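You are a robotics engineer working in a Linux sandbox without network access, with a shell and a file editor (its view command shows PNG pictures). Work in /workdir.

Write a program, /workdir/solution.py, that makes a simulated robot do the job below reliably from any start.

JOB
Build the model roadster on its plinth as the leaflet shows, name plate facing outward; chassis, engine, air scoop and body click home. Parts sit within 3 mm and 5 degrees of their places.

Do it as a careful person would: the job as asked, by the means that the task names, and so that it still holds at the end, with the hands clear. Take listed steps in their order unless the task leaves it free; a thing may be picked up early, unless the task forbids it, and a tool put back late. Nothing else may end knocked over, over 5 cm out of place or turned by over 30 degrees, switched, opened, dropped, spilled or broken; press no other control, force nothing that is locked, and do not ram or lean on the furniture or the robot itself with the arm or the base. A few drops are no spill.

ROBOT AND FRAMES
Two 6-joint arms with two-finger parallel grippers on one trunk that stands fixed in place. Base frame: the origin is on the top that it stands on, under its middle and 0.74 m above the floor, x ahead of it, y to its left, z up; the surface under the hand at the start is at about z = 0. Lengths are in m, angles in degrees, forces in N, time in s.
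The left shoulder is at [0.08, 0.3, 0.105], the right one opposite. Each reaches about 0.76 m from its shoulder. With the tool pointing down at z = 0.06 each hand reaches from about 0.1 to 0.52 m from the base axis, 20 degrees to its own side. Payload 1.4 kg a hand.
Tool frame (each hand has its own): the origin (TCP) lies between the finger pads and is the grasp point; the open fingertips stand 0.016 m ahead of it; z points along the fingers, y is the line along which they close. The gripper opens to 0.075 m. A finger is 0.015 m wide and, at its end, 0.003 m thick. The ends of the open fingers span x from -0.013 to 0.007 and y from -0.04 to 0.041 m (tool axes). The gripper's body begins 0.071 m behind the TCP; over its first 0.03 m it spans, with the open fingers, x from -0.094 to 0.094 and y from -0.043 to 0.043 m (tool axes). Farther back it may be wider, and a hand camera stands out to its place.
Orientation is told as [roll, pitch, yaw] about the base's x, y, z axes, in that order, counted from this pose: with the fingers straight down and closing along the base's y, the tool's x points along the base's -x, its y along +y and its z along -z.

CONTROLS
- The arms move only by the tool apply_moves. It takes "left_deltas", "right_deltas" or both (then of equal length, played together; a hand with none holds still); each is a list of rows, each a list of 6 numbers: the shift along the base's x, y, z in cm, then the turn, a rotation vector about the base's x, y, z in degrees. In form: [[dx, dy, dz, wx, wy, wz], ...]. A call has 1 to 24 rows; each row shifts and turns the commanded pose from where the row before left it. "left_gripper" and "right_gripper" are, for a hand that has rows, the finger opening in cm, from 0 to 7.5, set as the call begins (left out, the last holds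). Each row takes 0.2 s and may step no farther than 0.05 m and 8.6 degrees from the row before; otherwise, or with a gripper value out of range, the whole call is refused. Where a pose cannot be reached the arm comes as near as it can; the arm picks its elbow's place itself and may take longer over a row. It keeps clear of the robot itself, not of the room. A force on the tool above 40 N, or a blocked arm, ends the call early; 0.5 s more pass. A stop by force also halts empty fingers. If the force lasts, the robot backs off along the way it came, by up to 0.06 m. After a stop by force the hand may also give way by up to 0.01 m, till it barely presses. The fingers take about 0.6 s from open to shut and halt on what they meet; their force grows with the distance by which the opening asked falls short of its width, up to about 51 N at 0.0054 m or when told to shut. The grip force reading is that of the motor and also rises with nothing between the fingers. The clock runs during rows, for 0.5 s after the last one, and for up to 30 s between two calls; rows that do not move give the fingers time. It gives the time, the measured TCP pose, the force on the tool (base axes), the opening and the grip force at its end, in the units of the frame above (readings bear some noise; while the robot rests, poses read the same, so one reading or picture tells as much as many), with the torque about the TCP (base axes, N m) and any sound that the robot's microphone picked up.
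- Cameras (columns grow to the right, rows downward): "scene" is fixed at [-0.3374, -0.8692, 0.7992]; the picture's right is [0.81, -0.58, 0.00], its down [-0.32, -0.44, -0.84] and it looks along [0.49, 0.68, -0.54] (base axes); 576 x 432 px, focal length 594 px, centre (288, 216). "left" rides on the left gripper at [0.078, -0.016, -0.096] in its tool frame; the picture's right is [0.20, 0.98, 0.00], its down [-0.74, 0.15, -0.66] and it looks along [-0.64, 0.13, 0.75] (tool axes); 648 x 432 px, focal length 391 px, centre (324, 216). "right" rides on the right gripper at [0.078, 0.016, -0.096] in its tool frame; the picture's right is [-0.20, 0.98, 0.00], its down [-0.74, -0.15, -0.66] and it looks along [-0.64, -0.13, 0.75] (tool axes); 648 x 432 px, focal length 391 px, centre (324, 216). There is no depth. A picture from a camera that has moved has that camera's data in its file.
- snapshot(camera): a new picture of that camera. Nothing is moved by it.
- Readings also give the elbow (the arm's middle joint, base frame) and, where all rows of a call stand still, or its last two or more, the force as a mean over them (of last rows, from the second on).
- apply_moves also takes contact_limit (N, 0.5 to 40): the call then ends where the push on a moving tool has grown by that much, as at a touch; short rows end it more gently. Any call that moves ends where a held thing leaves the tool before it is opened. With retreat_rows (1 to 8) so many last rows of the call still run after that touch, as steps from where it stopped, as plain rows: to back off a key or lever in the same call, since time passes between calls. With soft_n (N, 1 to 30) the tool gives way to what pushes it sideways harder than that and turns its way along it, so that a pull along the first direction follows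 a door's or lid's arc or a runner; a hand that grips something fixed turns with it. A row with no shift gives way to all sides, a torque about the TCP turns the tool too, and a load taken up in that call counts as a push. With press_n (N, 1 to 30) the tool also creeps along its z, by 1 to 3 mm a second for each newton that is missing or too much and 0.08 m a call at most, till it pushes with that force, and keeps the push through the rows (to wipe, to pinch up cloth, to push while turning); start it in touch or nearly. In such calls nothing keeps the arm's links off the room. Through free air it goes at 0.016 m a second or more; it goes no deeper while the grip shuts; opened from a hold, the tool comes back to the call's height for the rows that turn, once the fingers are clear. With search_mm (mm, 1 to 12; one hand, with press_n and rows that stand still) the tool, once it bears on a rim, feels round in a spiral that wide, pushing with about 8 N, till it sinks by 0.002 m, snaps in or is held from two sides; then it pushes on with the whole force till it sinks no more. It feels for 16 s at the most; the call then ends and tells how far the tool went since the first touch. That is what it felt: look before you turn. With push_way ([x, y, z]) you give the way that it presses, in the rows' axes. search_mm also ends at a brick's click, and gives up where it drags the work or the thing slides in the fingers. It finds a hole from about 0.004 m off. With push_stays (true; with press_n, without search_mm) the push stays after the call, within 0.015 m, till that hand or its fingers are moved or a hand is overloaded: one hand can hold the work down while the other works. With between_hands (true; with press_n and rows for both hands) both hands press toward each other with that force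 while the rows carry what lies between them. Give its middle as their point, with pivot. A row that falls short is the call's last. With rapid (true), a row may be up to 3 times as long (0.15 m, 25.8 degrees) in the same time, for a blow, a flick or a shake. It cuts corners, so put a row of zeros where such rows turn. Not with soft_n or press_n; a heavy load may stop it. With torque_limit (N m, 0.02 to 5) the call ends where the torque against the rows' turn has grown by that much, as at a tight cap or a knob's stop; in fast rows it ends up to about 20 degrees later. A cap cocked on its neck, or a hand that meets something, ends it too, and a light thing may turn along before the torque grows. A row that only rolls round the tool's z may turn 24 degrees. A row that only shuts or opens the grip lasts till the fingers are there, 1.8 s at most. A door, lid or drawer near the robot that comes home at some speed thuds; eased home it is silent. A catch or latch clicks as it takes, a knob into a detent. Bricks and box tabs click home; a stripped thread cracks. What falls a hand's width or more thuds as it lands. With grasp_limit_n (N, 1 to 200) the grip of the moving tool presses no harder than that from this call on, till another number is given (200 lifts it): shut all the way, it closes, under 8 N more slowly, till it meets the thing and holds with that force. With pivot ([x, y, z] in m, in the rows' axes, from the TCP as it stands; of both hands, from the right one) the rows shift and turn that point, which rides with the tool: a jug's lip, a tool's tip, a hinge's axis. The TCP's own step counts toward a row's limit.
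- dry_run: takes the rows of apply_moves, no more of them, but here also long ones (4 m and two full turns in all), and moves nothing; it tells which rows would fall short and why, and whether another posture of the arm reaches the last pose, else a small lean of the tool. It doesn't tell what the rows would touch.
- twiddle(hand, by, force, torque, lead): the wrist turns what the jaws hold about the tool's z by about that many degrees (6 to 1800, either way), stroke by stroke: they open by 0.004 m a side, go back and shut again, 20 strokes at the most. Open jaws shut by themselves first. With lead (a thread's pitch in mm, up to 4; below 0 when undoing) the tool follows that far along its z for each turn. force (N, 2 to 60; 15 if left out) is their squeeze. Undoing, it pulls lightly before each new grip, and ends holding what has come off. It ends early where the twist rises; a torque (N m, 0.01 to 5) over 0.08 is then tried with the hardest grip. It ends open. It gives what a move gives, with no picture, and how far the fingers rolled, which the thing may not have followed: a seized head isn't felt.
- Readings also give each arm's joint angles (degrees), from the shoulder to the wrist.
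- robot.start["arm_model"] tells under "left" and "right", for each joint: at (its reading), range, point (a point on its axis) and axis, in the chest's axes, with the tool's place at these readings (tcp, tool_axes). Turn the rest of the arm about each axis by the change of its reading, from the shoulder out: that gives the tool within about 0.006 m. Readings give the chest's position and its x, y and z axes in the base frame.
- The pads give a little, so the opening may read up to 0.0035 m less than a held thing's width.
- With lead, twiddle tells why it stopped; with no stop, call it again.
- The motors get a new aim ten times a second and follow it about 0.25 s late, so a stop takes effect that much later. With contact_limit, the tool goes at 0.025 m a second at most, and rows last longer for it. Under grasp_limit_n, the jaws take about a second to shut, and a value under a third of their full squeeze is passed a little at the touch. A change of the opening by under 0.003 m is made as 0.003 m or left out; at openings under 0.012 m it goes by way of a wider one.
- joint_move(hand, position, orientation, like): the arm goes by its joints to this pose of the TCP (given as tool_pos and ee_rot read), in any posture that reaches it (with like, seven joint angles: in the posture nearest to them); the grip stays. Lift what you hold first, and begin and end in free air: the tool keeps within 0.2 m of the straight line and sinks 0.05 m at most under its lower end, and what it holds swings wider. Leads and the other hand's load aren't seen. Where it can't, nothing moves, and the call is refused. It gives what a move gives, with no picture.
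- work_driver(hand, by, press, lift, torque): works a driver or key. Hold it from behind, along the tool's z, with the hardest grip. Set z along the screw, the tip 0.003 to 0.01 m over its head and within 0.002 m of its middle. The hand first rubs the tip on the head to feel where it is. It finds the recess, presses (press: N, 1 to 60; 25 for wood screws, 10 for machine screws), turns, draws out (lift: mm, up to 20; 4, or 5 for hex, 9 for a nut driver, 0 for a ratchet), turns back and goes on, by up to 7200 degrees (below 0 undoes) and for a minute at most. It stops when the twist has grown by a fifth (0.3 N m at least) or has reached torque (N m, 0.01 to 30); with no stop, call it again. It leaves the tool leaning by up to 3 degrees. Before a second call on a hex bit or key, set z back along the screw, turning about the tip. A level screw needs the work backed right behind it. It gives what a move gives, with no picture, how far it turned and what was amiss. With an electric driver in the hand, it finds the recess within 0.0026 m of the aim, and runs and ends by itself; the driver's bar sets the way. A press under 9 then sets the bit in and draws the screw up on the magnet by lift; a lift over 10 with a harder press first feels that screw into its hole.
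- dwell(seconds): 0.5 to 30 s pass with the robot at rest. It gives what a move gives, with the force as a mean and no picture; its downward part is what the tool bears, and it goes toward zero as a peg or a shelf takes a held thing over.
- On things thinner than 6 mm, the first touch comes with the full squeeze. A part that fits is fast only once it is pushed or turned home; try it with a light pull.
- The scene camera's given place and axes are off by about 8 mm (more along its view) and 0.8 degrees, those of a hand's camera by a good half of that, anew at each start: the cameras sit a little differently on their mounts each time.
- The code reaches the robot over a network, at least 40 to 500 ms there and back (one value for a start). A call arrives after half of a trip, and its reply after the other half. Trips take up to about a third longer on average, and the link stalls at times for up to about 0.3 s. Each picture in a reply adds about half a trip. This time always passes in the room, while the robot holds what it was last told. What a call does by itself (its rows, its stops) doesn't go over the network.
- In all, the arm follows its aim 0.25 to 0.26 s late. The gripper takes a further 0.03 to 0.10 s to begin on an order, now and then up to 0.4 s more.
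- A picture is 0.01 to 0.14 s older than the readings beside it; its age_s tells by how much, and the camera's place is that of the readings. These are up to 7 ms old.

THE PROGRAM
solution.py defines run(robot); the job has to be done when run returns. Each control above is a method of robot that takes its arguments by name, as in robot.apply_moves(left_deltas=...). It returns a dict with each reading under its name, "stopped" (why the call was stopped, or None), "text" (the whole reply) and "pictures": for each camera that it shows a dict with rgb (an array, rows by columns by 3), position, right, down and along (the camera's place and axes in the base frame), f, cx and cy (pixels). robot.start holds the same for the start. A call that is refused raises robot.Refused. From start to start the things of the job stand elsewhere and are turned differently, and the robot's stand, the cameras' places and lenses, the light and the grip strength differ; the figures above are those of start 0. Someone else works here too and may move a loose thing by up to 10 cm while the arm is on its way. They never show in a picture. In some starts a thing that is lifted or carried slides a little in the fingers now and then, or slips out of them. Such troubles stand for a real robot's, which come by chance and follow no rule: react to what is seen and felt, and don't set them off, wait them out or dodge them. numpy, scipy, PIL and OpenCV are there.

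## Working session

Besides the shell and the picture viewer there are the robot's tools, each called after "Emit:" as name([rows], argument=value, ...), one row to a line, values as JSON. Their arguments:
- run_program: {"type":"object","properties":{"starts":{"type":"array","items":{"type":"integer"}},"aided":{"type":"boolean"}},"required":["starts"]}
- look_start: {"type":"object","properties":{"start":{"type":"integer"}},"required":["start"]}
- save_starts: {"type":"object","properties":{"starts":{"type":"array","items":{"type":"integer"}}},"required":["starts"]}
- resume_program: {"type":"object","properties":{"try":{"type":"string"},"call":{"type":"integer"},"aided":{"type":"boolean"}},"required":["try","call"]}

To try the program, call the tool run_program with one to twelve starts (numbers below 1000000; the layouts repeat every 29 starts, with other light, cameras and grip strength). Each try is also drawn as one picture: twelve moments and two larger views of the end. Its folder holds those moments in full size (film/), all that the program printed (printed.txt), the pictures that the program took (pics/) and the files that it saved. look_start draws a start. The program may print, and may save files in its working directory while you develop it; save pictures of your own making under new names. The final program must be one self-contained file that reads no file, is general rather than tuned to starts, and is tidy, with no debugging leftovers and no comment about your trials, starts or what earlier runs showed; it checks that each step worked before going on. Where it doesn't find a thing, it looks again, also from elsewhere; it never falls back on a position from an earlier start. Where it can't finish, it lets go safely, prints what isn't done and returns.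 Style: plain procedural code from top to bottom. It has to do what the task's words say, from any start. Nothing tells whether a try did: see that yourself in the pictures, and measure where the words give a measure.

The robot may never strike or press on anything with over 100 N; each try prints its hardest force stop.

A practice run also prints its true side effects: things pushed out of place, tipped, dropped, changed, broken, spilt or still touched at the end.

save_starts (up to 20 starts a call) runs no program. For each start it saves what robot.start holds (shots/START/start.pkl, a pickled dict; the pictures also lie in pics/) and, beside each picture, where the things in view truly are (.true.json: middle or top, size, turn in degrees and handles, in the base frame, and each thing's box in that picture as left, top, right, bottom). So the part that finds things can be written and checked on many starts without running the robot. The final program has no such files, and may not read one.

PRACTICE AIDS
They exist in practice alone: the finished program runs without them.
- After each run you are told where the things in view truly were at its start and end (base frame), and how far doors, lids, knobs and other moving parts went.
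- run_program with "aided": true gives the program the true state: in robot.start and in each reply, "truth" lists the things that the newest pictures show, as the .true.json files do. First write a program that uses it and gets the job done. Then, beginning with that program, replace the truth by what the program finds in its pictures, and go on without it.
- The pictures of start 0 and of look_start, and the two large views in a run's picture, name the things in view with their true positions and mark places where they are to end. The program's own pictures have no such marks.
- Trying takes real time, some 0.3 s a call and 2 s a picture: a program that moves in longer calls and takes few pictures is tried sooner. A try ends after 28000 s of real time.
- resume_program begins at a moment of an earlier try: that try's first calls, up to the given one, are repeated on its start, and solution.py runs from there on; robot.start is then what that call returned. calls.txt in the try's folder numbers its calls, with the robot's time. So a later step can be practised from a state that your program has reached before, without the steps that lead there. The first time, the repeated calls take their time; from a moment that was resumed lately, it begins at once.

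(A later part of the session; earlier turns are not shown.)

```bash
cd /workdir; cat src/20_parts.py src/40_arm.py
```

```text
# ---------------------------------------------------------------- the kit (x forward, z up, origin under the socket)

LEAN = 27 * DEG


def plinth_shape():
    pieces = [(block(both(114.3), (-74.3, 59.3), (0, 14)), "slate", "sharp"),
              (block(both(30), both(18.7), (14, 38), 2), "slate", "sharp"),
              (block(both(31.9), around(-66, 5.85), (14, 22)), "slate", "sharp"),
              (block(both(27.3), around(-66, 2.2), (14, 22)), "any", "hole")]
    return pieces + [(block(around(x, 1.65), around(y, 8.2), (14, 16.3)), "slate", "sharp")
                     for x in (-70.9, -45.3, 54.3, 77.9) for y in both(38.5)]


def axle_shape(radius, width):
    pieces = [(lathe([(-32, 3), (32, 3)], 1, sides=12), "chrome", "smooth")]
    for s in (-1, 1):
        tyre = [(32, radius - 1.5), (33.5, radius), (30.5 + width, radius), (32 + width, radius - 1.5)]
        hub = [(31.9, 0.625 * radius), (32.1 + width, 0.625 * radius)]
        pieces += [(lathe([(s * y, r) for y, r in tyre], 1, sides=24), "black", "smooth"),
                   (lathe([(s * y, r) for y, r in hub], 1, sides=20), "any", "sharp")]
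    return pieces


def chassis_shape():
    boxes = [block(both(87.8), both(24.9), (9.6, 13.9)), block((-49.7, -6.3), both(23.75), (13.9, 19), 1.5),
             block(around(46, 9), both(5), (13.9, 21), 1.2), block(around(77.1, 2.05), both(8.9), (13.9, 21.8), 1.2)]
    for s in (-1, 1):
        boxes += [block(x, around(22 * s, 2.9), (0, 9.6)) for x in ((-87.8, -66.6), (-57.4, 57.4), (66.6, 87.8))]
        boxes += [block(around(-30, 5), around(11.5 * s, 3.5), (19, 25), 1.2)]
    return [(box, "red", "sharp") for box in boxes]


def engine_shape():
    pieces = [(block(both(15.85), both(12), (0, 16.8)), "orange", "sharp"),
              (block(both(6), both(3), (16.8, 22), 0.9), "orange", "sharp"),
              (lathe([(15.85, 5.1), (19.1, 5.1)], 0, (0, 0, 8.65), 12), "chrome", "sharp")]
    for s in (-1, 1):
        cover = block(both(13.7), both(2.7), both(1.75)) @ spin(0, -34 * s * DEG).T + (0, 13.6 * s, 14.25)
        pieces += [(cover, "chrome", "sharp"), (lathe([(-15.5, 1.4), (8.5, 1.4)], 0, (0, 16.7 * s, 3.3), 8), "any", "smooth")]
    return pieces


def radiator_shape():
    lamps = [lathe([(-0.7, 2.2), (4, 4.6), (5.6, 4.6)], 0, (0, y, 13.9), 12) for y in both(19.4)]
    return [(cushion(both(5.35), both(15), (0, 30), 2.7), "teal", "smooth"),
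            (block((4.85, 6), both(11.25), (2.7, 27.3)), "grille", "sharp"),
            (block(both(2.4), both(9.2), (0, 8)), "any", "hole")] + [(lamp, "any", "smooth") for lamp in lamps]


def scoop_shape():
    dots = [lathe([(10.4, 2.45), (11.25, 2.45)], 0, (0, y, 10.5), 12) for y in both(3.1)]
    return [(cushion(both(10.9), both(6.9), (0, 15), 1.8), "chrome", "smooth"),
            (block(both(10.39), both(6.39), (0.51, 14.49)), "chrome", "sharp"),
            (block(both(6.3), both(3.3), (0, 5.5)), "any", "hole")] + [(dot, "red", "sharp") for dot in dots]


def seat_shape():
    return [(cushion((-10.3, 10.2), both(10), (0, 9.9), 2.4), "brown", "smooth"),
            (cushion((-16.7, -9.7), both(9.8), (0, 32), 2.4), "brown", "smooth")]


def body_shape():
    sections = ((-61.2, 23.2, 13.3), (-58.2, 26, 19.4), (-51.4, 28.8, 26), (24.3, 28.8, 26), (36.5, 27.2, 26), (50.3, 21, 26))
    shoulder = [(5 * np.cos(a) - 5, 5 * np.sin(a) - 5) for a in np.radians([0, 30, 60, 90])]
    shell = [(x, s * (y + dy), h) for x, y, z in sections for s in (-1, 1)
             for dy, h in [(0, 0)] + [(dy, z + dz) for dy, dz in shoulder]]
    return [(np.array(shell, float), "teal", "smooth"), (block(both(22.1), both(24.1), (0, 26)), "any", "hole"),
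            (block(around(29.6, 2.2), both(15.3), (17, 26)), "any", "hole"),
            (lathe([(26, 2.9), (33.2, 2.9), (34.2, 1.9)], 2, (-39.3, 0, 0), 12), "any", "sharp")]


def spare_shape():
    return [(lathe([(0, 13.5), (1.2, 15), (6.8, 15), (8, 13.5)], 2, sides=24), "black", "smooth"),
            (lathe([(-0.1, 9.4), (8.1, 9.4)], 2, sides=20), "cream", "sharp"),
            (lathe([(-0.15, 3.1), (8.15, 3.1)], 2, sides=12), "any", "hole")]


def windscreen_shape():
    return [(block(both(1.9), both(24), (10, 28)), "chrome", "sharp"),
            (block(both(1.9), both(22.4), (11.6, 26.4)), "any", "hole"),
            (block(both(1.9), both(15), (0, 10)), "chrome", "sharp")]


def plate_shape():
    return [(block(both(27), both(2), (0.6, 26)), "gold", "sharp")]


def chassis_board_shape():
    rails = [block(around(x, half), around(5 + s * gap, 1.5), (6, 8.5))
             for x, half, gap in ((-64, 41, 12), (60, 47, 13)) for s in (-1, 1)]
    return [(box, "wood", "sharp") for box in [block(both(120), both(110), (0, 6))] + rails]


def coach_board_shape():
    rails = [block(around(x, half), around(78.3 + s * 4.6, 1.9), (6, 13)) for x, half in ((-55.3, 17), (50, 20)) for s in (-1, 1)]
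    stand = lathe([(6, 4), (10.3, 4)], 2, (65, 5, 0), 8)
    return [(box, "wood", "sharp") for box in [block(both(110), both(110), (0, 6))] + rails] + [(stand, "wood", "smooth")]


def leaflet_shape():
    sheet = block((0, 1), both(210), (0, 297)) @ spin(1, LEAN).T
    return [(np.vstack([sheet, block((192, 193), both(210), (0, 1))]), "paper", "sharp")]


# Sections of a finger from its tip back: z, x of the near and the far edge, and the thickness at each.
FINGER = ((16, 5.3, -3.8, 2.8, 2.9), (14, 6.3, -6, 3.4, 2.1), (6, 7, -14.6, 4.5, 2.7), (-6, 6.8, -25, 6.7, 4.7),
          (-14, 7.2, -32, 8.5, 6.8), (-24, 7.1, -42, 13, 10.2), (-34, 7.1, -53.7, 17.1, 13.7),
          (-44, 7.3, -72.7, 21.2, 16.6), (-52, 6.5, -93, 25.1, 18.9), (-70, 6.5, -93, 25.1, 18.9))


def finger_shape(s):
    rings = [np.array([(near, 0.035 * (16 - z), z), (far, 0.035 * (16 - z), z), (near, a, z), (far, b, z)]) * (1, s, 1)
             for z, near, far, a, b in FINGER]
    return [(np.vstack(pair), "black", "smooth") for pair in zip(rings, rings[1:])]


def resting_ways(model):
    """Turns that lay the model on each of the faces it can rest on, the upright one first."""
    planes = facets(model["corners"])[0]
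    reach = model["corners"] - model["weight"]
    ways = [np.eye(3)]
    for normal in planes[:, :3]:
        R = Rotation.align_vectors([-UP], [normal])[0].as_matrix()
        tipped = spin(2, np.arange(12) * 30 * DEG) @ (np.sin(11 * DEG), 0, -np.cos(11 * DEG)) @ R
        steady = (reach @ tipped.T).max(0).min() > (reach @ normal).max()
        if steady and all((model["alike"][:, :3, :3] @ normal @ -way[2]).max() < 0.95 for way in ways):
            ways.append(R)
    return np.array(ways)


def kit_item(shape, spacing=1.0, half_turns=(), round_axis=None):
    """Model of a thing. It looks the same after half a turn about the given axes, and after any about its round axis."""
    model = build(shape, spacing)
    turns = np.array([np.eye(3)] + [spin(axis, np.pi) for axis in half_turns])
    if round_axis is not None:
        turns = (turns[:, None] @ spin(round_axis, np.arange(24) * 15 * DEG)).reshape(-1, 3, 3)
    model["alike"] = pose(turns, model["middle"] - turns @ model["middle"])
    model["round"], model["weight"] = round_axis, model["spot"].mean(0)
    model["feet"] = np.vstack([model["corners"][:: 1 + len(model["corners"]) // 100], model["spot"][:120]])
    model["rests"] = resting_ways(model)
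    return model


KIT = {"plinth": kit_item(plinth_shape(), 2), "leaflet": kit_item(leaflet_shape(), 5),
       "chassis board": kit_item(chassis_board_shape(), 3), "coach board": kit_item(coach_board_shape(), 3),
       "chassis": kit_item(chassis_shape(), 1.3), "body": kit_item(body_shape(), 1.2),
       "rear axle": kit_item(axle_shape(19, 14), 1, [2], 1), "front axle": kit_item(axle_shape(16, 8), 1, [2], 1),
       "engine": kit_item(engine_shape(), 0.8), "radiator": kit_item(radiator_shape(), 0.8),
       "name plate": kit_item(plate_shape()), "spare wheel": kit_item(spare_shape(), 0.8, [0], 2),
       "seat": kit_item(seat_shape(), 0.8), "windscreen": kit_item(windscreen_shape(), 1, [2]),
       "air scoop": kit_item(scoop_shape(), 0.6)}
FINGERS = {s: build(finger_shape(s), 1.5) for s in (-1, 1)}
PALM = build([(block((-94, 12), both(43), (-170, -71)), "black", "sharp")], 10)
FLOORS = ("chassis board", "coach board", "plinth")

# Where the fingers take each part: the point between them, the axis along which they close, the width there,
# how far their tips reach beyond that point, and a cost.
GRIPS = {"rear axle": [((0, 0, 0), 0, 6, 6, 0)], "front axle": [((0, 0, 0), 0, 6, 6, 0)],
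         "chassis": [((0, 0, 8), 1, 49.8, 5, 0), ((0, 0, 10), 1, 49.8, 3.5, 1),
                     ((22, 0, 8), 1, 49.8, 5, 1.5), ((-22, 0, 9), 1, 49.8, 5, 1.5)],
         "engine": [((0, 0, 12), 1, 35.6, 5.5, 0), ((1.6, 0, 10), 0, 35, 4, 0.5)],
         "radiator": [((0.3, 0, 21), 0, 11.4, 6, 0), ((0, 0, 24.5), 1, 30, 3.5, 0.7), ((0, 0, 15), 2, 30, 3, 2),
                      ((0, 0, 23.5), 1, 30, 1, 2.5), ((0, 7, 15), 2, 30, 3, 3), ((0, -7, 15), 2, 30, 3, 3),
                      ((0, 0, 15), 2, 30, -1, 5)],
         "air scoop": [((0, 0, 9), 1, 13.8, 3.7, 0), ((0.2, 0, 9), 0, 22.2, 3.7, 0.5), ((0, 0, 7.5), 2, 15, 4, 1)],
         "seat": [((-13.2, 0, 22), 0, 7, 6, 0), ((-13.2, 0, 24), 1, 19.6, 5, 1), ((-13.2, 0, 27), 1, 19.6, 2, 1.5),
                  ((0, 0, 6), 1, 20, 3.5, 0.7), ((3, 0, 5), 2, 9.9, 4, 1)],
         "body": [((-4, 0, 14), 1, 57.6, 6, 0), ((8, 0, 15), 1, 57.6, 5, 0.7)],
         "spare wheel": [((0, 0, 5.5), 1, 30, 3, 0), ((0, 0, 6), 1, 30, 1.5, 1.5)],
         "windscreen": [((0, 0, 21), 0, 3.8, 6, 0), ((0, 0, 21), 1, 48, 4, 1.5), ((0, 0, 26), 1, 48, 0, 3),
                        ((0, 0, 23), 1, 48, -1, 4), ((0, 0, 23), 1, 48, -2.5, 5)],
         "name plate": [((0, 0, 18), 1, 4, 6, 0), ((0, 0, 18), 0, 54, 4, 1.5), ((0, 0, 23), 0, 54, 0, 3),
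                        ((0, 0, 20), 0, 54, -1, 4), ((0, 0, 20), 0, 54, -2.5, 5)]}

# The leaflet's steps: the part, the floor that it goes on, its place and turn there, the depth of its socket,
# and whether it clicks. The racks on the coach board are told in the same way.
STEPS = (("rear axle", "plinth", (-58, 0, 33, 0), 3, False), ("front axle", "plinth", (66, 0, 30, 0), 3, False),
         ("chassis", "plinth", (4, 0, 28.4, 0), 10, True), ("engine", "plinth", (50, 0, 42.3, 0), 7, True),
         ("radiator", "plinth", (81.1, 0, 42.3, 0), 7.5, False), ("air scoop", "plinth", (50, 0, 59.1, 0), 5, True),
         ("seat", "plinth", (-26, 11.5, 47.4, 0), 6, False), ("seat", "plinth", (-26, -11.5, 47.4, 0), 6, False),
         ("body", "plinth", (-24, 0, 42.3, 0), 5, True), ("spare wheel", "plinth", (-63.3, 0, 68.3, 0), 7, False),
         ("windscreen", "plinth", (5.6, 0, 59.3, 0), 8.5, False), ("name plate", "plinth", (0, -66, 13.4, 0), 8.5, False))
RACKS = (("spare wheel", "coach board", (65, 5, 10.5, 0), 5.5, False),
         ("windscreen", "coach board", (-55.5, 78.3, 6, -90), 7, False),
         ("name plate", "coach board", (49.7, 78.3, 5.5, 0), 7, False),
         ("name plate", "coach board", (49.7, 78.3, 5.5, 180), 7, False))


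# ---------------------------------------------------------------- the arms' geometry

SIDES = {"left": 1, "right": -1}
DOWNWARD = np.diag([-1.0, 1.0, -1.0])
LINKS = ((2, (0.02, 0, 0)), (1, (0, 0, 0.264)), (1, (0.245, 0, 0.06)), (1, (0, 0, -0.074)), (0, (0, 0, 0)),
         (2, (-0.044, 0, -0.1663)))
MASSES = np.array([0, 1.4, 1.0, 0.45, 0.4, 0.8])
LOWEST = np.radians([-148, -88, -66, -178, -88, -118])
HIGHEST = np.radians([148, 118, 85, -2, 88, 118])
STIFFNESS = np.array([80, 80, 80, 10, 10, 10.0])


def shoulder(side):
    return np.array([0.06, 0.3 * side, 0.105])


def links(side, angles):
    """Poses of the six links and of the tool."""
    T = np.zeros(angles.shape[:-1] + (7, 4, 4))
    T[..., 3, 3] = 1
    R, p = np.eye(3), shoulder(side)
    for k, (axis, length) in enumerate(LINKS):
        R = R @ spin(axis, angles[..., k])
        T[..., k, :3, :3], T[..., k, :3, 3] = R, p
        p = p + R @ length
    T[..., 6, :3, :3], T[..., 6, :3, 3] = R @ DOWNWARD, p
    return T


def joint_axes(frames):
    return np.stack([frames[..., k, :3, axis] for k, (axis, _) in enumerate(LINKS)], -2)


def gravity_torques(frames):
    origins = frames[..., :3, 3]
    middles = (origins[..., :-1, :] + origins[..., 1:, :]) / 2
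    mass = np.cumsum(MASSES[::-1])[::-1]
    moment = np.flip(np.cumsum(np.flip(middles * MASSES[:, None], -2), -2), -2) - origins[..., :-1, :] * mass[:, None]
    return (np.cross(moment, -9.81 * UP) * joint_axes(frames)).sum(-1)


def solve(side, T):
    """Joint angles for tool poses; nan where the arm is too short."""
    R = T[..., :3, :3]
    wrist = T[..., :3, 3] - R @ DOWNWARD @ LINKS[5][1] - shoulder(side)
    swing = np.arctan2(wrist[..., 1], wrist[..., 0])
    M = spin(2, -swing) @ R @ DOWNWARD
    pitch = np.arctan2(M[..., 0, 2], M[..., 2, 2])
    out = np.hypot(wrist[..., 0], wrist[..., 1]) - 0.02 + 0.074 * np.sin(pitch)
    high = wrist[..., 2] + 0.074 * np.cos(pitch)
    upper, fore = 0.264, np.hypot(0.245, 0.06)
    cosine = (out ** 2 + high ** 2 - upper ** 2 - fore ** 2) / (2 * upper * fore)
    bend = np.arccos(np.where(np.abs(cosine) < 1, cosine, np.nan))
    lean = np.arctan2(out, high) - np.arctan2(fore * np.sin(bend), upper + fore * np.cos(bend))
    elbow = bend - np.arctan2(0.245, 0.06)
    return np.stack([swing, lean, elbow, pitch - lean - elbow, np.arcsin(np.clip(-M[..., 1, 2], -1, 1)),
                     np.arctan2(M[..., 1, 0], M[..., 1, 1])], -1)


def leeway(angles):
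    """Degrees left to the nearest joint limit."""
    return np.nan_to_num(np.minimum(angles - LOWEST, HIGHEST - angles).min(-1) / DEG, nan=-99)


def offsets(arm, angles):
    """By how much the joints truly stand off their readings."""
    return arm["errors"][6:12] + arm["errors"][12:18] * gravity_torques(links(arm["side"], angles))


def mountings(arm):
    """The corrections at the foot of the arm and at its tool."""
    foot = pose(p=shoulder(arm["side"]))
    return nudged(foot, arm["errors"][:6]) @ inv(foot), nudged(np.eye(4), arm["errors"][18:])


def true_links(arm, angles):
    foot, tip = mountings(arm)
    frames = foot @ links(arm["side"], angles + offsets(arm, angles))
    frames[..., 6, :, :] = frames[..., 6, :, :] @ tip
    return frames


def tool_at(arm, angles):
    """Where the tool truly is at these joint readings."""
    return true_links(arm, angles)[..., 6, :, :]


def angles_for(arm, T):
    """The joint readings that truly bring the tool to these poses."""
    foot, tip = mountings(arm)
    angles = solve(arm["side"], inv(foot) @ T @ inv(tip))
    return angles - offsets(arm, angles - arm["errors"][6:12])


def arm_balls(arm, angles):
    """Middles and radii of balls that fill the arm from the gripper's body back."""
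    balls = [(6, (x, y, -0.08), 0.012) for x in (-0.084, -0.04, 0.0) for y in both(0.034)]
    balls += [(6, (0.081, -0.016 * arm["side"], -0.102), 0.02), (6, (0.04, -0.01 * arm["side"], -0.112), 0.018),
              (6, (-0.044, 0, -0.105), 0.034), (6, (-0.044, 0, -0.14), 0.034), (4, (0, 0, 0), 0.04),
              (3, (0.05, 0, -0.074), 0.04), (3, (0.04, 0, -0.02), 0.035), (3, (0, 0, 0), 0.045)]
    balls += [(2, (x, 0, 0.06), 0.04) for x in (0.06, 0.12, 0.18)] + [(1, (0, 0, z), 0.045) for z in (0.264, 0.2, 0.13, 0.065, 0)]
    link, place, radius = map(np.array, zip(*balls))
    frames = true_links(arm, angles)[..., link, :, :]
    return np.einsum("...kij,kj->...ki", frames[..., :3, :3], place) + frames[..., :3, 3], radius


def finger_skin():
    """Points all over one finger, closest together at its tip."""
    z, near, far, a, b = np.array(FINGER[::-1], float).T
    points = []
    for level in (16, 13, 10, 6.5, 3, -1, -5, -10, -15, -21, -28, -36, -44, -52, -61, -70):
        x0, x1, t0, t1 = (np.interp(level, z, v) for v in (near, far, a, b))
        for t in np.linspace(0, 1, int((x0 - x1) / (4 + (16 - level) / 8)) + 2):
            points += [(x0 + t * (x1 - x0), y, level) for y in (0.035 * (16 - level), t0 + t * (t1 - t0))]
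    return np.array(points) * MM


SKIN = finger_skin()


def finger_points(opening):
    """Points all over the two fingers, in the tool frame."""
    points = SKIN + (0, opening / 2, 0)
    return np.vstack([points, points * (1, -1, 1)])


def off_line(points, a, b):
    """Distance of points from the stretch between a and b."""
    way, reach = np.subtract(b, a), points - a
    t = ((reach * way).sum(-1) / (way * way).sum(-1)).clip(0, 1)
    return np.linalg.norm(reach - t[..., None] * way, axis=-1)


def whole_arm(arm, angles, opening):
    """Balls that fill the arm and its fingers."""
    middles, radii = arm_balls(arm, angles)
    fingers = carry_each(tool_at(arm, angles), finger_points(opening)[::7])
    return np.concatenate([middles, fingers], -2), np.r_[radii, np.full(fingers.shape[-2], 0.004)]


def own_room(arm, angles, opening):
    """For each row of joint angles the gap between the hand and the robot's own upper arm, feet and mast."""
    middles, radii = whole_arm(arm, angles, opening)
    hand, hand_radii = np.delete(middles, slice(14, 22), 1), np.delete(radii, slice(14, 22))
    upper, foot = true_links(arm, angles)[:, None, 1:3, :3, 3], shoulder(arm["side"])
    spare = np.min([off_line(hand, foot * (1, 1, 0), foot) - 0.068,
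                    off_line(hand, upper[..., 0, :], upper[..., 1, :]) - 0.055,
                    off_line(np.abs(hand), (0.06, 0.2, 0), (0.06, 0.4, 0)) - 0.055,
                    off_line(hand, (0, 0, 0), (0, 0, 0.03)) - 0.07], 0)
    return np.minimum((spare - hand_radii).min(1), (off_line(middles, (0, 0, 0), (0, 0, 0.8)) - radii - 0.043).min(1))


def jacobian(arm, angles, point):
    """How each joint moves and turns what the tool holds at this point."""
    frames = true_links(arm, angles)
    axes = joint_axes(frames)
    return np.c_[np.cross(axes, point - frames[:6, :3, 3]), axes].T
```

```bash
cd /workdir; cat src/45_move.py src/80_look.py
```

```text
# ---------------------------------------------------------------- moving

PLAY = np.radians([0.13, 0, 0, 0, 0.1, 0.1])
LAG = np.radians([0.15, 0.32, 0.2, 0.21, 0.18, 0.19]) + PLAY

# An arm's errors: the shift and turn of its foot, each joint's offset, each joint's sag per N m, the shift and turn of its tool.
USUAL_ERRORS = np.r_[0, 0, 0, np.radians([0, -0.9, 0]), np.zeros(6), np.radians([0, 0.03, 0.03, 0.27, 0.27, 0]),
                     -0.9 * MM, 0, -1.5 * MM, 0, 0, 0]


def read_pose(reply, hand):
    R = Rotation.from_euler("xyz", reply[hand + "_ee_rot"], degrees=True).as_matrix()
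    return pose(R @ DOWNWARD, reply[hand + "_tool_pos"])


def camera_pose(shot):
    return pose(Rotation.from_matrix(np.c_[shot["right"], shot["down"], shot["along"]]).as_matrix(), shot["position"])


def new_arm(robot, hand):
    tool = read_pose(robot.start, hand)
    angles = solve(SIDES[hand], tool)
    mount = inv(tool) @ camera_pose(robot.start["pictures"][hand])
    return {"robot": robot, "hand": hand, "side": SIDES[hand], "angles": angles, "aim": angles, "bias": np.zeros(6),
            "errors": USUAL_ERRORS, "read_mount": mount, "mount": mount, "opening": robot.start[hand + "_opening"],
            "load": None, "barred": [], "clicked": False}


def mirrored(arm, degrees):
    """Joint angles given for the left arm, for either arm."""
    return np.radians(degrees) * np.array([arm["side"], 1, 1, 1, arm["side"], arm["side"]])


def tool_now(arm):
    return tool_at(arm, arm["angles"])


def follow_motors(arm, tool):
    """Take in a reading of the tool's pose; a joint with play moves only once its motor has crossed that."""
    motors = solve(arm["side"], tool)
    arm["angles"] = arm["angles"].clip(motors - PLAY, motors + PLAY)


def stops_along(arm, path):
    """Joint angles, a row apart, that take the commanded pose through these."""
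    stops, pace = [arm["aim"]], 0.7 if arm["load"] else 1
    for goal in path:
        fine = links(arm["side"], np.linspace(stops[-1], goal, 9))[:, 6]
        count = 8 * max(max(d / 0.04, a / (7.5 * DEG)) for d, a in map(apart, fine, fine[1:])) / pace
        stops += list(np.linspace(stops[-1], goal, int(count) + 2)[1:])
    return np.array(stops)


def drive(arm, path, opening=None):
    """Command the arm through joint angles, listening for a snap or a pop. Tells whether it ran to their end."""
    hand, stops = arm["hand"], stops_along(arm, path)
    grip = {} if opening is None else {hand + "_gripper": float(np.clip(opening * 100, 0, 7.5))}
    for some in (stops[first:first + 25] for first in range(0, len(stops) - 1, 24)):
        poses = links(arm["side"], some)[:, 6]
        rows = {hand + "_deltas": [(between(A, B) / np.repeat([0.01, DEG], 3)).tolist() for A, B in zip(poses, poses[1:])]}
        if own_room(arm, some, 0.075).min() < 0.03 and "short" in arm["robot"].dry_run(**rows)["text"]:
            arm["barred"].append(path[-1])
            return False
        try:
            reply = arm["robot"].apply_moves(**rows, **grip)
        except arm["robot"].Refused:
            return False
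        follow_motors(arm, read_pose(reply, hand))
        arm["aim"], arm["opening"] = some[-1], reply[hand + "_opening"]
        snapped, popped = reply["text"].rfind("snap"), reply["text"].rfind("pop")
        arm["clicked"] = arm["clicked"] if snapped == popped else snapped > popped
        if reply["stopped"] or "short" in reply["text"]:
            arm["aim"], arm["bias"] = arm["angles"], np.zeros(6)
            return False
    return True


def set_fingers(arm, opening):
    return drive(arm, [arm["aim"]] * 5, opening)


def lag_between(begin, end):
    """By how much the joints trail their command after a move."""
    return LAG * np.tanh((end - begin) / (0.12 * DEG))


def learn_bias(arm, begin):
    """Learn from a move through free air by how much the joints stand off their command, their lag aside."""
    miss = arm["aim"] - arm["angles"] - lag_between(begin, arm["angles"]) - arm["bias"]
    arm["bias"] = arm["bias"] + 0.25 * miss.clip(-0.6 * DEG, 0.6 * DEG)


def glide(arm, goal, step=0.004):
    """Move the tool straight to a pose, allowing for the lag of the joints."""
    begin = tool_now(arm)
    move = between(begin, goal)
    count = int(max(np.linalg.norm(move[:3]), 0.15 * np.linalg.norm(move[3:])) / step) + 1
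    path = angles_for(arm, np.array([nudged(begin, move * k / count) for k in range(1, count + 1)]))
    return leeway(path).min() > 0 and drive(arm, list(path + lag_between(arm["angles"], path[-1]) + arm["bias"]))


def settle(arm, goal, within=MM, tries=3):
    """Bring the tool to a pose in free air, as nearly as friction lets it. Tells whether it came near."""
    for k in range(tries + 1):
        miss, begin = between(tool_now(arm), goal), arm["angles"]
        if k == tries or np.linalg.norm(miss[:3] * (1, 1, 0.6)) < within and np.linalg.norm(miss[3:]) < DEG:
            return np.linalg.norm(miss[:3]) < 0.005
        if not glide(arm, goal):
            return False
        learn_bias(arm, begin)


def push(arm, stances, force, point):
    """Wind the joints up from each of these tool poses in turn, so that the tool presses down at a point with this force.

    The arm is stiffest along a slant, so a shift away from the last pose would ease or add to the force; that is made up for.
    """
    angles = angles_for(arm, np.array(stances))
    if not np.isfinite(angles).all():
        return False
    J = jacobian(arm, angles[-1], point)[:3]
    eased = 0.7 * (angles - angles[-1]) @ J.T @ np.linalg.inv(J / STIFFNESS @ J.T)[2]
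    aims = (angles + arm["bias"] - np.outer(force + eased, J[2] / STIFFNESS)).clip(LOWEST + DEG, HIGHEST - DEG)
    return drive(arm, [(arm["aim"] + aims[0]) / 2, *aims, aims[-1]])


def holding(arm):
    """Whether the fingers stand as far apart as the part that they took."""
    return abs(arm["opening"] - arm["width"] + 0.0015) < 0.0035 and arm["opening"] > 0.001


# ---------------------------------------------------------------- looking

SURVEY = ((40, 5, 15, -20, -50, 95), (10, -5, 35, -30, -55, 75), (-10, -10, 20, -15, 0, 80), (-35, 25, -20, -10, -10, 75),
          (-60, 0, 10, -25, 0, 100), (-60, -15, 15, -10, 5, 40), (-20, -15, 40, -20, 40, -85), (25, 5, 5, -15, -5, -110))
BY_SIZE = ("chassis", "body", "rear axle", "front axle", "engine", "radiator", "name plate", "spare wheel", "seat",
           "windscreen", "air scoop")
POSTURES = np.array([spin(2, yaw * DEG) @ spin(1, a * DEG) @ spin(0, b * DEG) @ DOWNWARD
                     for yaw in range(0, 360, 15) for a in (-45, -30, -15, 0, 15, 30) for b in (-40, -20, 0, 20, 40)])


def sweep(arm, spread):
    """Pictures of the table from the survey's postures, off by up to so many degrees. They also tell about the camera."""
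    pictures = []
    for degrees in SURVEY:
        drive(arm, [mirrored(arm, degrees + CHANCE.uniform(-spread, spread, 6))] * 2)
        pictures.append(snap(arm))
    drive(arm, [mirrored(arm, PARK)] * 2)
    find_mount(arm, pictures)
    find_grey(arm, pictures)
    return pictures


def first_survey(robot):
    """Look over the whole table with both hands, and learn the arms' errors and where everything lies; None if that fails."""
    arms = [new_arm(robot, hand) for hand in SIDES]
    for arm in arms:
        drive(arm, [mirrored(arm, (0, 0, 10, -15, 0, 0)), mirrored(arm, PARK)], 0.075)
    for spread in (0, 3, 3):
        pictures = [picture for arm in arms for picture in sweep(arm, spread)]
        floors = find_floors(arms, pictures, 1) or find_floors(arms, pictures, -1)
        if floors:
            world = {"arms": arms, "things": floors + [find_leaflet(pictures, floors)], "plinth": floors[2], "in_vain": []}
            spot_parts(world, pictures)
            return world
    return None


def spot_parts(world, pictures):
    """Forget the loose parts and find them anew, the large ones first. For the part wanted next any guess is taken."""
    world["things"] = [thing for thing in world["things"] if thing["built"] or thing["kind"] not in GRIPS]
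    left = [step[0] for step in steps_left(world)]
    for kind in sorted(left, key=BY_SIZE.index):
        wanted = kind == left[0] and all(thing["built"] or thing["kind"] != kind for thing in world["things"])
        worth, T = spot_part(kind, pictures, world["things"], world["in_vain"] if wanted else [])
        if worth > (-0.5 if wanted else 0.15):
            world["things"].append(new_thing(kind, T))
    note("survey", world)


def survey_again(world):
    """Look over the whole table once more, from slightly other places, for whatever has been moved."""
    pictures = []
    for arm, other in zip(world["arms"], world["arms"][::-1]):
        park(world, other)
        for degrees in SURVEY:
            if travel(world, arm, mirrored(arm, degrees + CHANCE.uniform(-4, 4, 6)), 0.075):
                pictures.append(snap(arm))
    if not pictures:
        return
    views, flat = [backdrop(picture, []) for picture in pictures], relief([])
    for floor in world["things"][:len(FLOORS)]:
        things = car_of(world) if floor is world["plinth"] else [floor]
        group, slab = [(thing["model"], inv(floor["pose"]) @ thing["pose"]) for thing in things], slab_of(floor["kind"])
        poses = [pose(spin(2, heading(floor["pose"]) + a * DEG), p) for p in likely_places(slab, views, flat, 4)
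                 for a in (-20, 0, 20) if np.linalg.norm(p - floor["pose"][:3, 3]) < 0.16]
        poses = climb(slab, np.array(poses + [floor["pose"]]), views, flat, np.geomspace(0.02, 0.001, 12), 2, 0, 500)
        fits = [fit(group, T, pictures, (), belief((8, 8, 0.3), (0.1, 0.1, 3)), None, (6, 3, 1.5), 150)
                for T in (floor["pose"], poses[0])]
        T = fits[int(fits[1][1] > fits[0][1] + 0.05)][0]
        for thing, (_, L) in zip(things, group):
            thing["pose"] = T @ L
    spot_parts(world, pictures)


def middle_of(thing):
    return carry(thing["pose"], thing["model"]["middle"])


def look_at(world, thing, earlier=()):
    """A picture of a thing from near by, from another side than the earlier ones; None if there is no such place.

    A thing in one hand is looked at by the other, from low down and across the fingers.
    """
    point, distance = middle_of(thing), 0.165 + 0.9 * thing["model"]["radius"]
    holder = next((arm for arm in world["arms"] if arm["load"] is thing), None)
    others = nearby(bodies(world["things"], [thing]) + (hand_of(holder) if holder else []), point, 0.1)
    probes = carry(thing["pose"], thing["model"]["spot"][:16]) + (0 if holder else 0.004 * UP)
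    options = []
    for arm in [other_arm(world, holder)] if holder else world["arms"]:
        ray = arm["mount"][:3, :3] @ unit([0, -0.22, 1])
        to_eye = -POSTURES @ ray
        bearing = ((np.arcsin(to_eye[:, 2]) - (28 if holder else 48) * DEG) / (20 * DEG)) ** 2
        for picture in earlier:
            bearing += 4 * np.exp((to_eye @ unit(picture["pose"][:3, 3] - point) - 1) / 0.3)
        if holder:
            across = np.abs(to_eye @ tool_now(holder)[:3, 1])
            bearing += np.where(across > 0.3, 6 * (1 - across), np.inf)
        for reach in distance + np.array([0.05, 0.1, 0.15] if holder else [0, 0.07]):
            angles = angles_for(arm, pose(POSTURES, point - POSTURES @ (arm["mount"][:3, 3] + ray * reach)))
            swing = np.abs(np.nan_to_num(angles) - arm["angles"]).max(1)
            costs = bearing + posture_costs(arm, angles) / 3 + 20 * (reach - distance) + 0.3 * swing
            options += [(costs[k], arm, angles[k], point + to_eye[k] * reach) for k in np.flatnonzero(np.isfinite(costs))]
    tries = 0
    for _, arm, angles, eye in sorted(options, key=lambda option: option[0])[:400]:
        hidden = np.any([hidden_by(model, T, probes, eye) for model, T in others] + [np.zeros(len(probes))], 0)
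        if hidden.mean() > (0.7 if holder else 0.4) or tool_at(arm, angles)[2, 3] < 0.065:
            continue
        if room(world, arm, angles[None], 0.075, bodies(world["things"]), holder is not None)[0] < 0.015:
            continue
        if (holder or park(world, other_arm(world, arm))) and travel(world, arm, angles, 0.075):
            return snap(arm)
        tries += 1
        if tries == 4:
            break
    return None


def examine(thing, pictures, others):
    """The poses in which a part may lie, going by pictures from near by, as (merit, whole views, pose), best first."""
    model, point = thing["model"], middle_of(thing)
    views, scene = [backdrop(picture, others) for picture in pictures], scenery(others, point, model["radius"])
    found = judged(model, [thing["pose"]], views, scene, 1)
    for _ in range(3):
        found += guesses(thing["kind"], point, views, others, scene, 4, True)
        found.sort(key=lambda guess: -guess[0])
        found += propped(model, [thing["pose"], found[0][2]], views, scene)
        worth, _, T = max(found, key=lambda guess: guess[0])
        if worth > 1:
            break
        point = carry(T, model["middle"])
    for _ in range(2):
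        for view in views:
            seen = fit([(model, np.eye(4))], T, [view], scene["others"], belief(1, 0.05), None, (3, 1.5), 200)[0]
            view["pose"] = shifted(view["pose"], T[:3, 3] - seen[:3, 3])
        T = judged(model, [T], views, scene, 1)[0][2]
    rivals = [guess[2] for guess in sorted(found, key=lambda guess: -guess[0])]
    found = judged(model, [T, *mistakable(model, T), *rivals], views, scene, 12)
    note("inspect", thing, views, found, pictures)
    return found


def inspect(world, thing):
    """Look at a loose part from several sides until it is clear how it lies. Tells whether it is there."""
    pictures = []
    for count in (3, 5):
        while len(pictures) < count and (picture := look_at(world, thing, pictures)):
            pictures.append(picture)
        found = examine(thing, pictures, [other for other in world["things"] if other is not thing]) if pictures else []
        if not found or found[0][0] < 0.3:
            return False
        worth, _, thing["pose"] = found[0]
        rivals = [guess[0] for guess in found if gap_between(thing["model"], guess[2], thing["pose"])[1] > 30 * DEG]
        if worth > 0.75 and max(rivals, default=0) < worth - 0.08:
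            break
    return True


def car_of(world):
    return [world["plinth"]] + [thing for thing in world["things"] if thing["built"]]


def site_of(world, step):
    """The things that a step's part goes on."""
    return car_of(world) if step[1] == "plinth" else [world["things"][FLOORS.index(step[1])]]


def laid_on(world, things, picture, weights):
    """Lay things that belong together on a picture. Gives the pose of the first, and the share of their edges that was found."""
    T = things[0]["pose"]
    group = [(thing["model"], inv(T) @ thing["pose"]) for thing in things]
    others = bodies([thing for thing in world["things"] if "board" not in thing["kind"]], things)
    others = nearby(others + hand_of(other_arm(world, picture["arm"])), T[:3, 3], things[0]["model"]["radius"] + 0.05)
    begins = [shifted(T, (x * MM, y * MM, 0)) for x, y in ((0, 0), (3, 0), (-3, 0), (0, 3), (0, -3))]
    fits = [fit(group, begin, [picture], others, weights, T, (4, 2, 1), 150) for begin in begins]
    fitted = max(fits, key=lambda option: option[1] - 0.005 * apart(option[0], T)[0] / MM)[0]
    fitted, found, _ = fit(group, fitted, [picture], others, weights, T, (1.5, 1), 400)
    note("refit", things, picture, fitted, found, others)
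    return fitted, found


def refit(world, things, picture, weights, least):
    """Move things that belong together to where a picture shows them. Tells whether the least share of their edges was found."""
    T, found = laid_on(world, things, picture, weights)
    move = T @ inv(things[0]["pose"])
    for thing in things if found > least else ():
        thing["pose"] = move @ thing["pose"]
    return found > least


def refit_site(world, step, picture):
    return refit(world, site_of(world, step), picture, belief((3, 3, 1), (0.5, 0.5, 1.5)), 0.45)


def side_view(world, thing, site):
    """A picture by the other hand of the part that one holds over a site, its place told by that site; or None."""
    picture = look_at(world, thing)
    T, found = laid_on(world, site, picture, belief(4, 1.5)) if picture else (None, 0)
    return dict(picture, pose=site[0]["pose"] @ inv(T) @ picture["pose"]) if found > 0.45 else None
```

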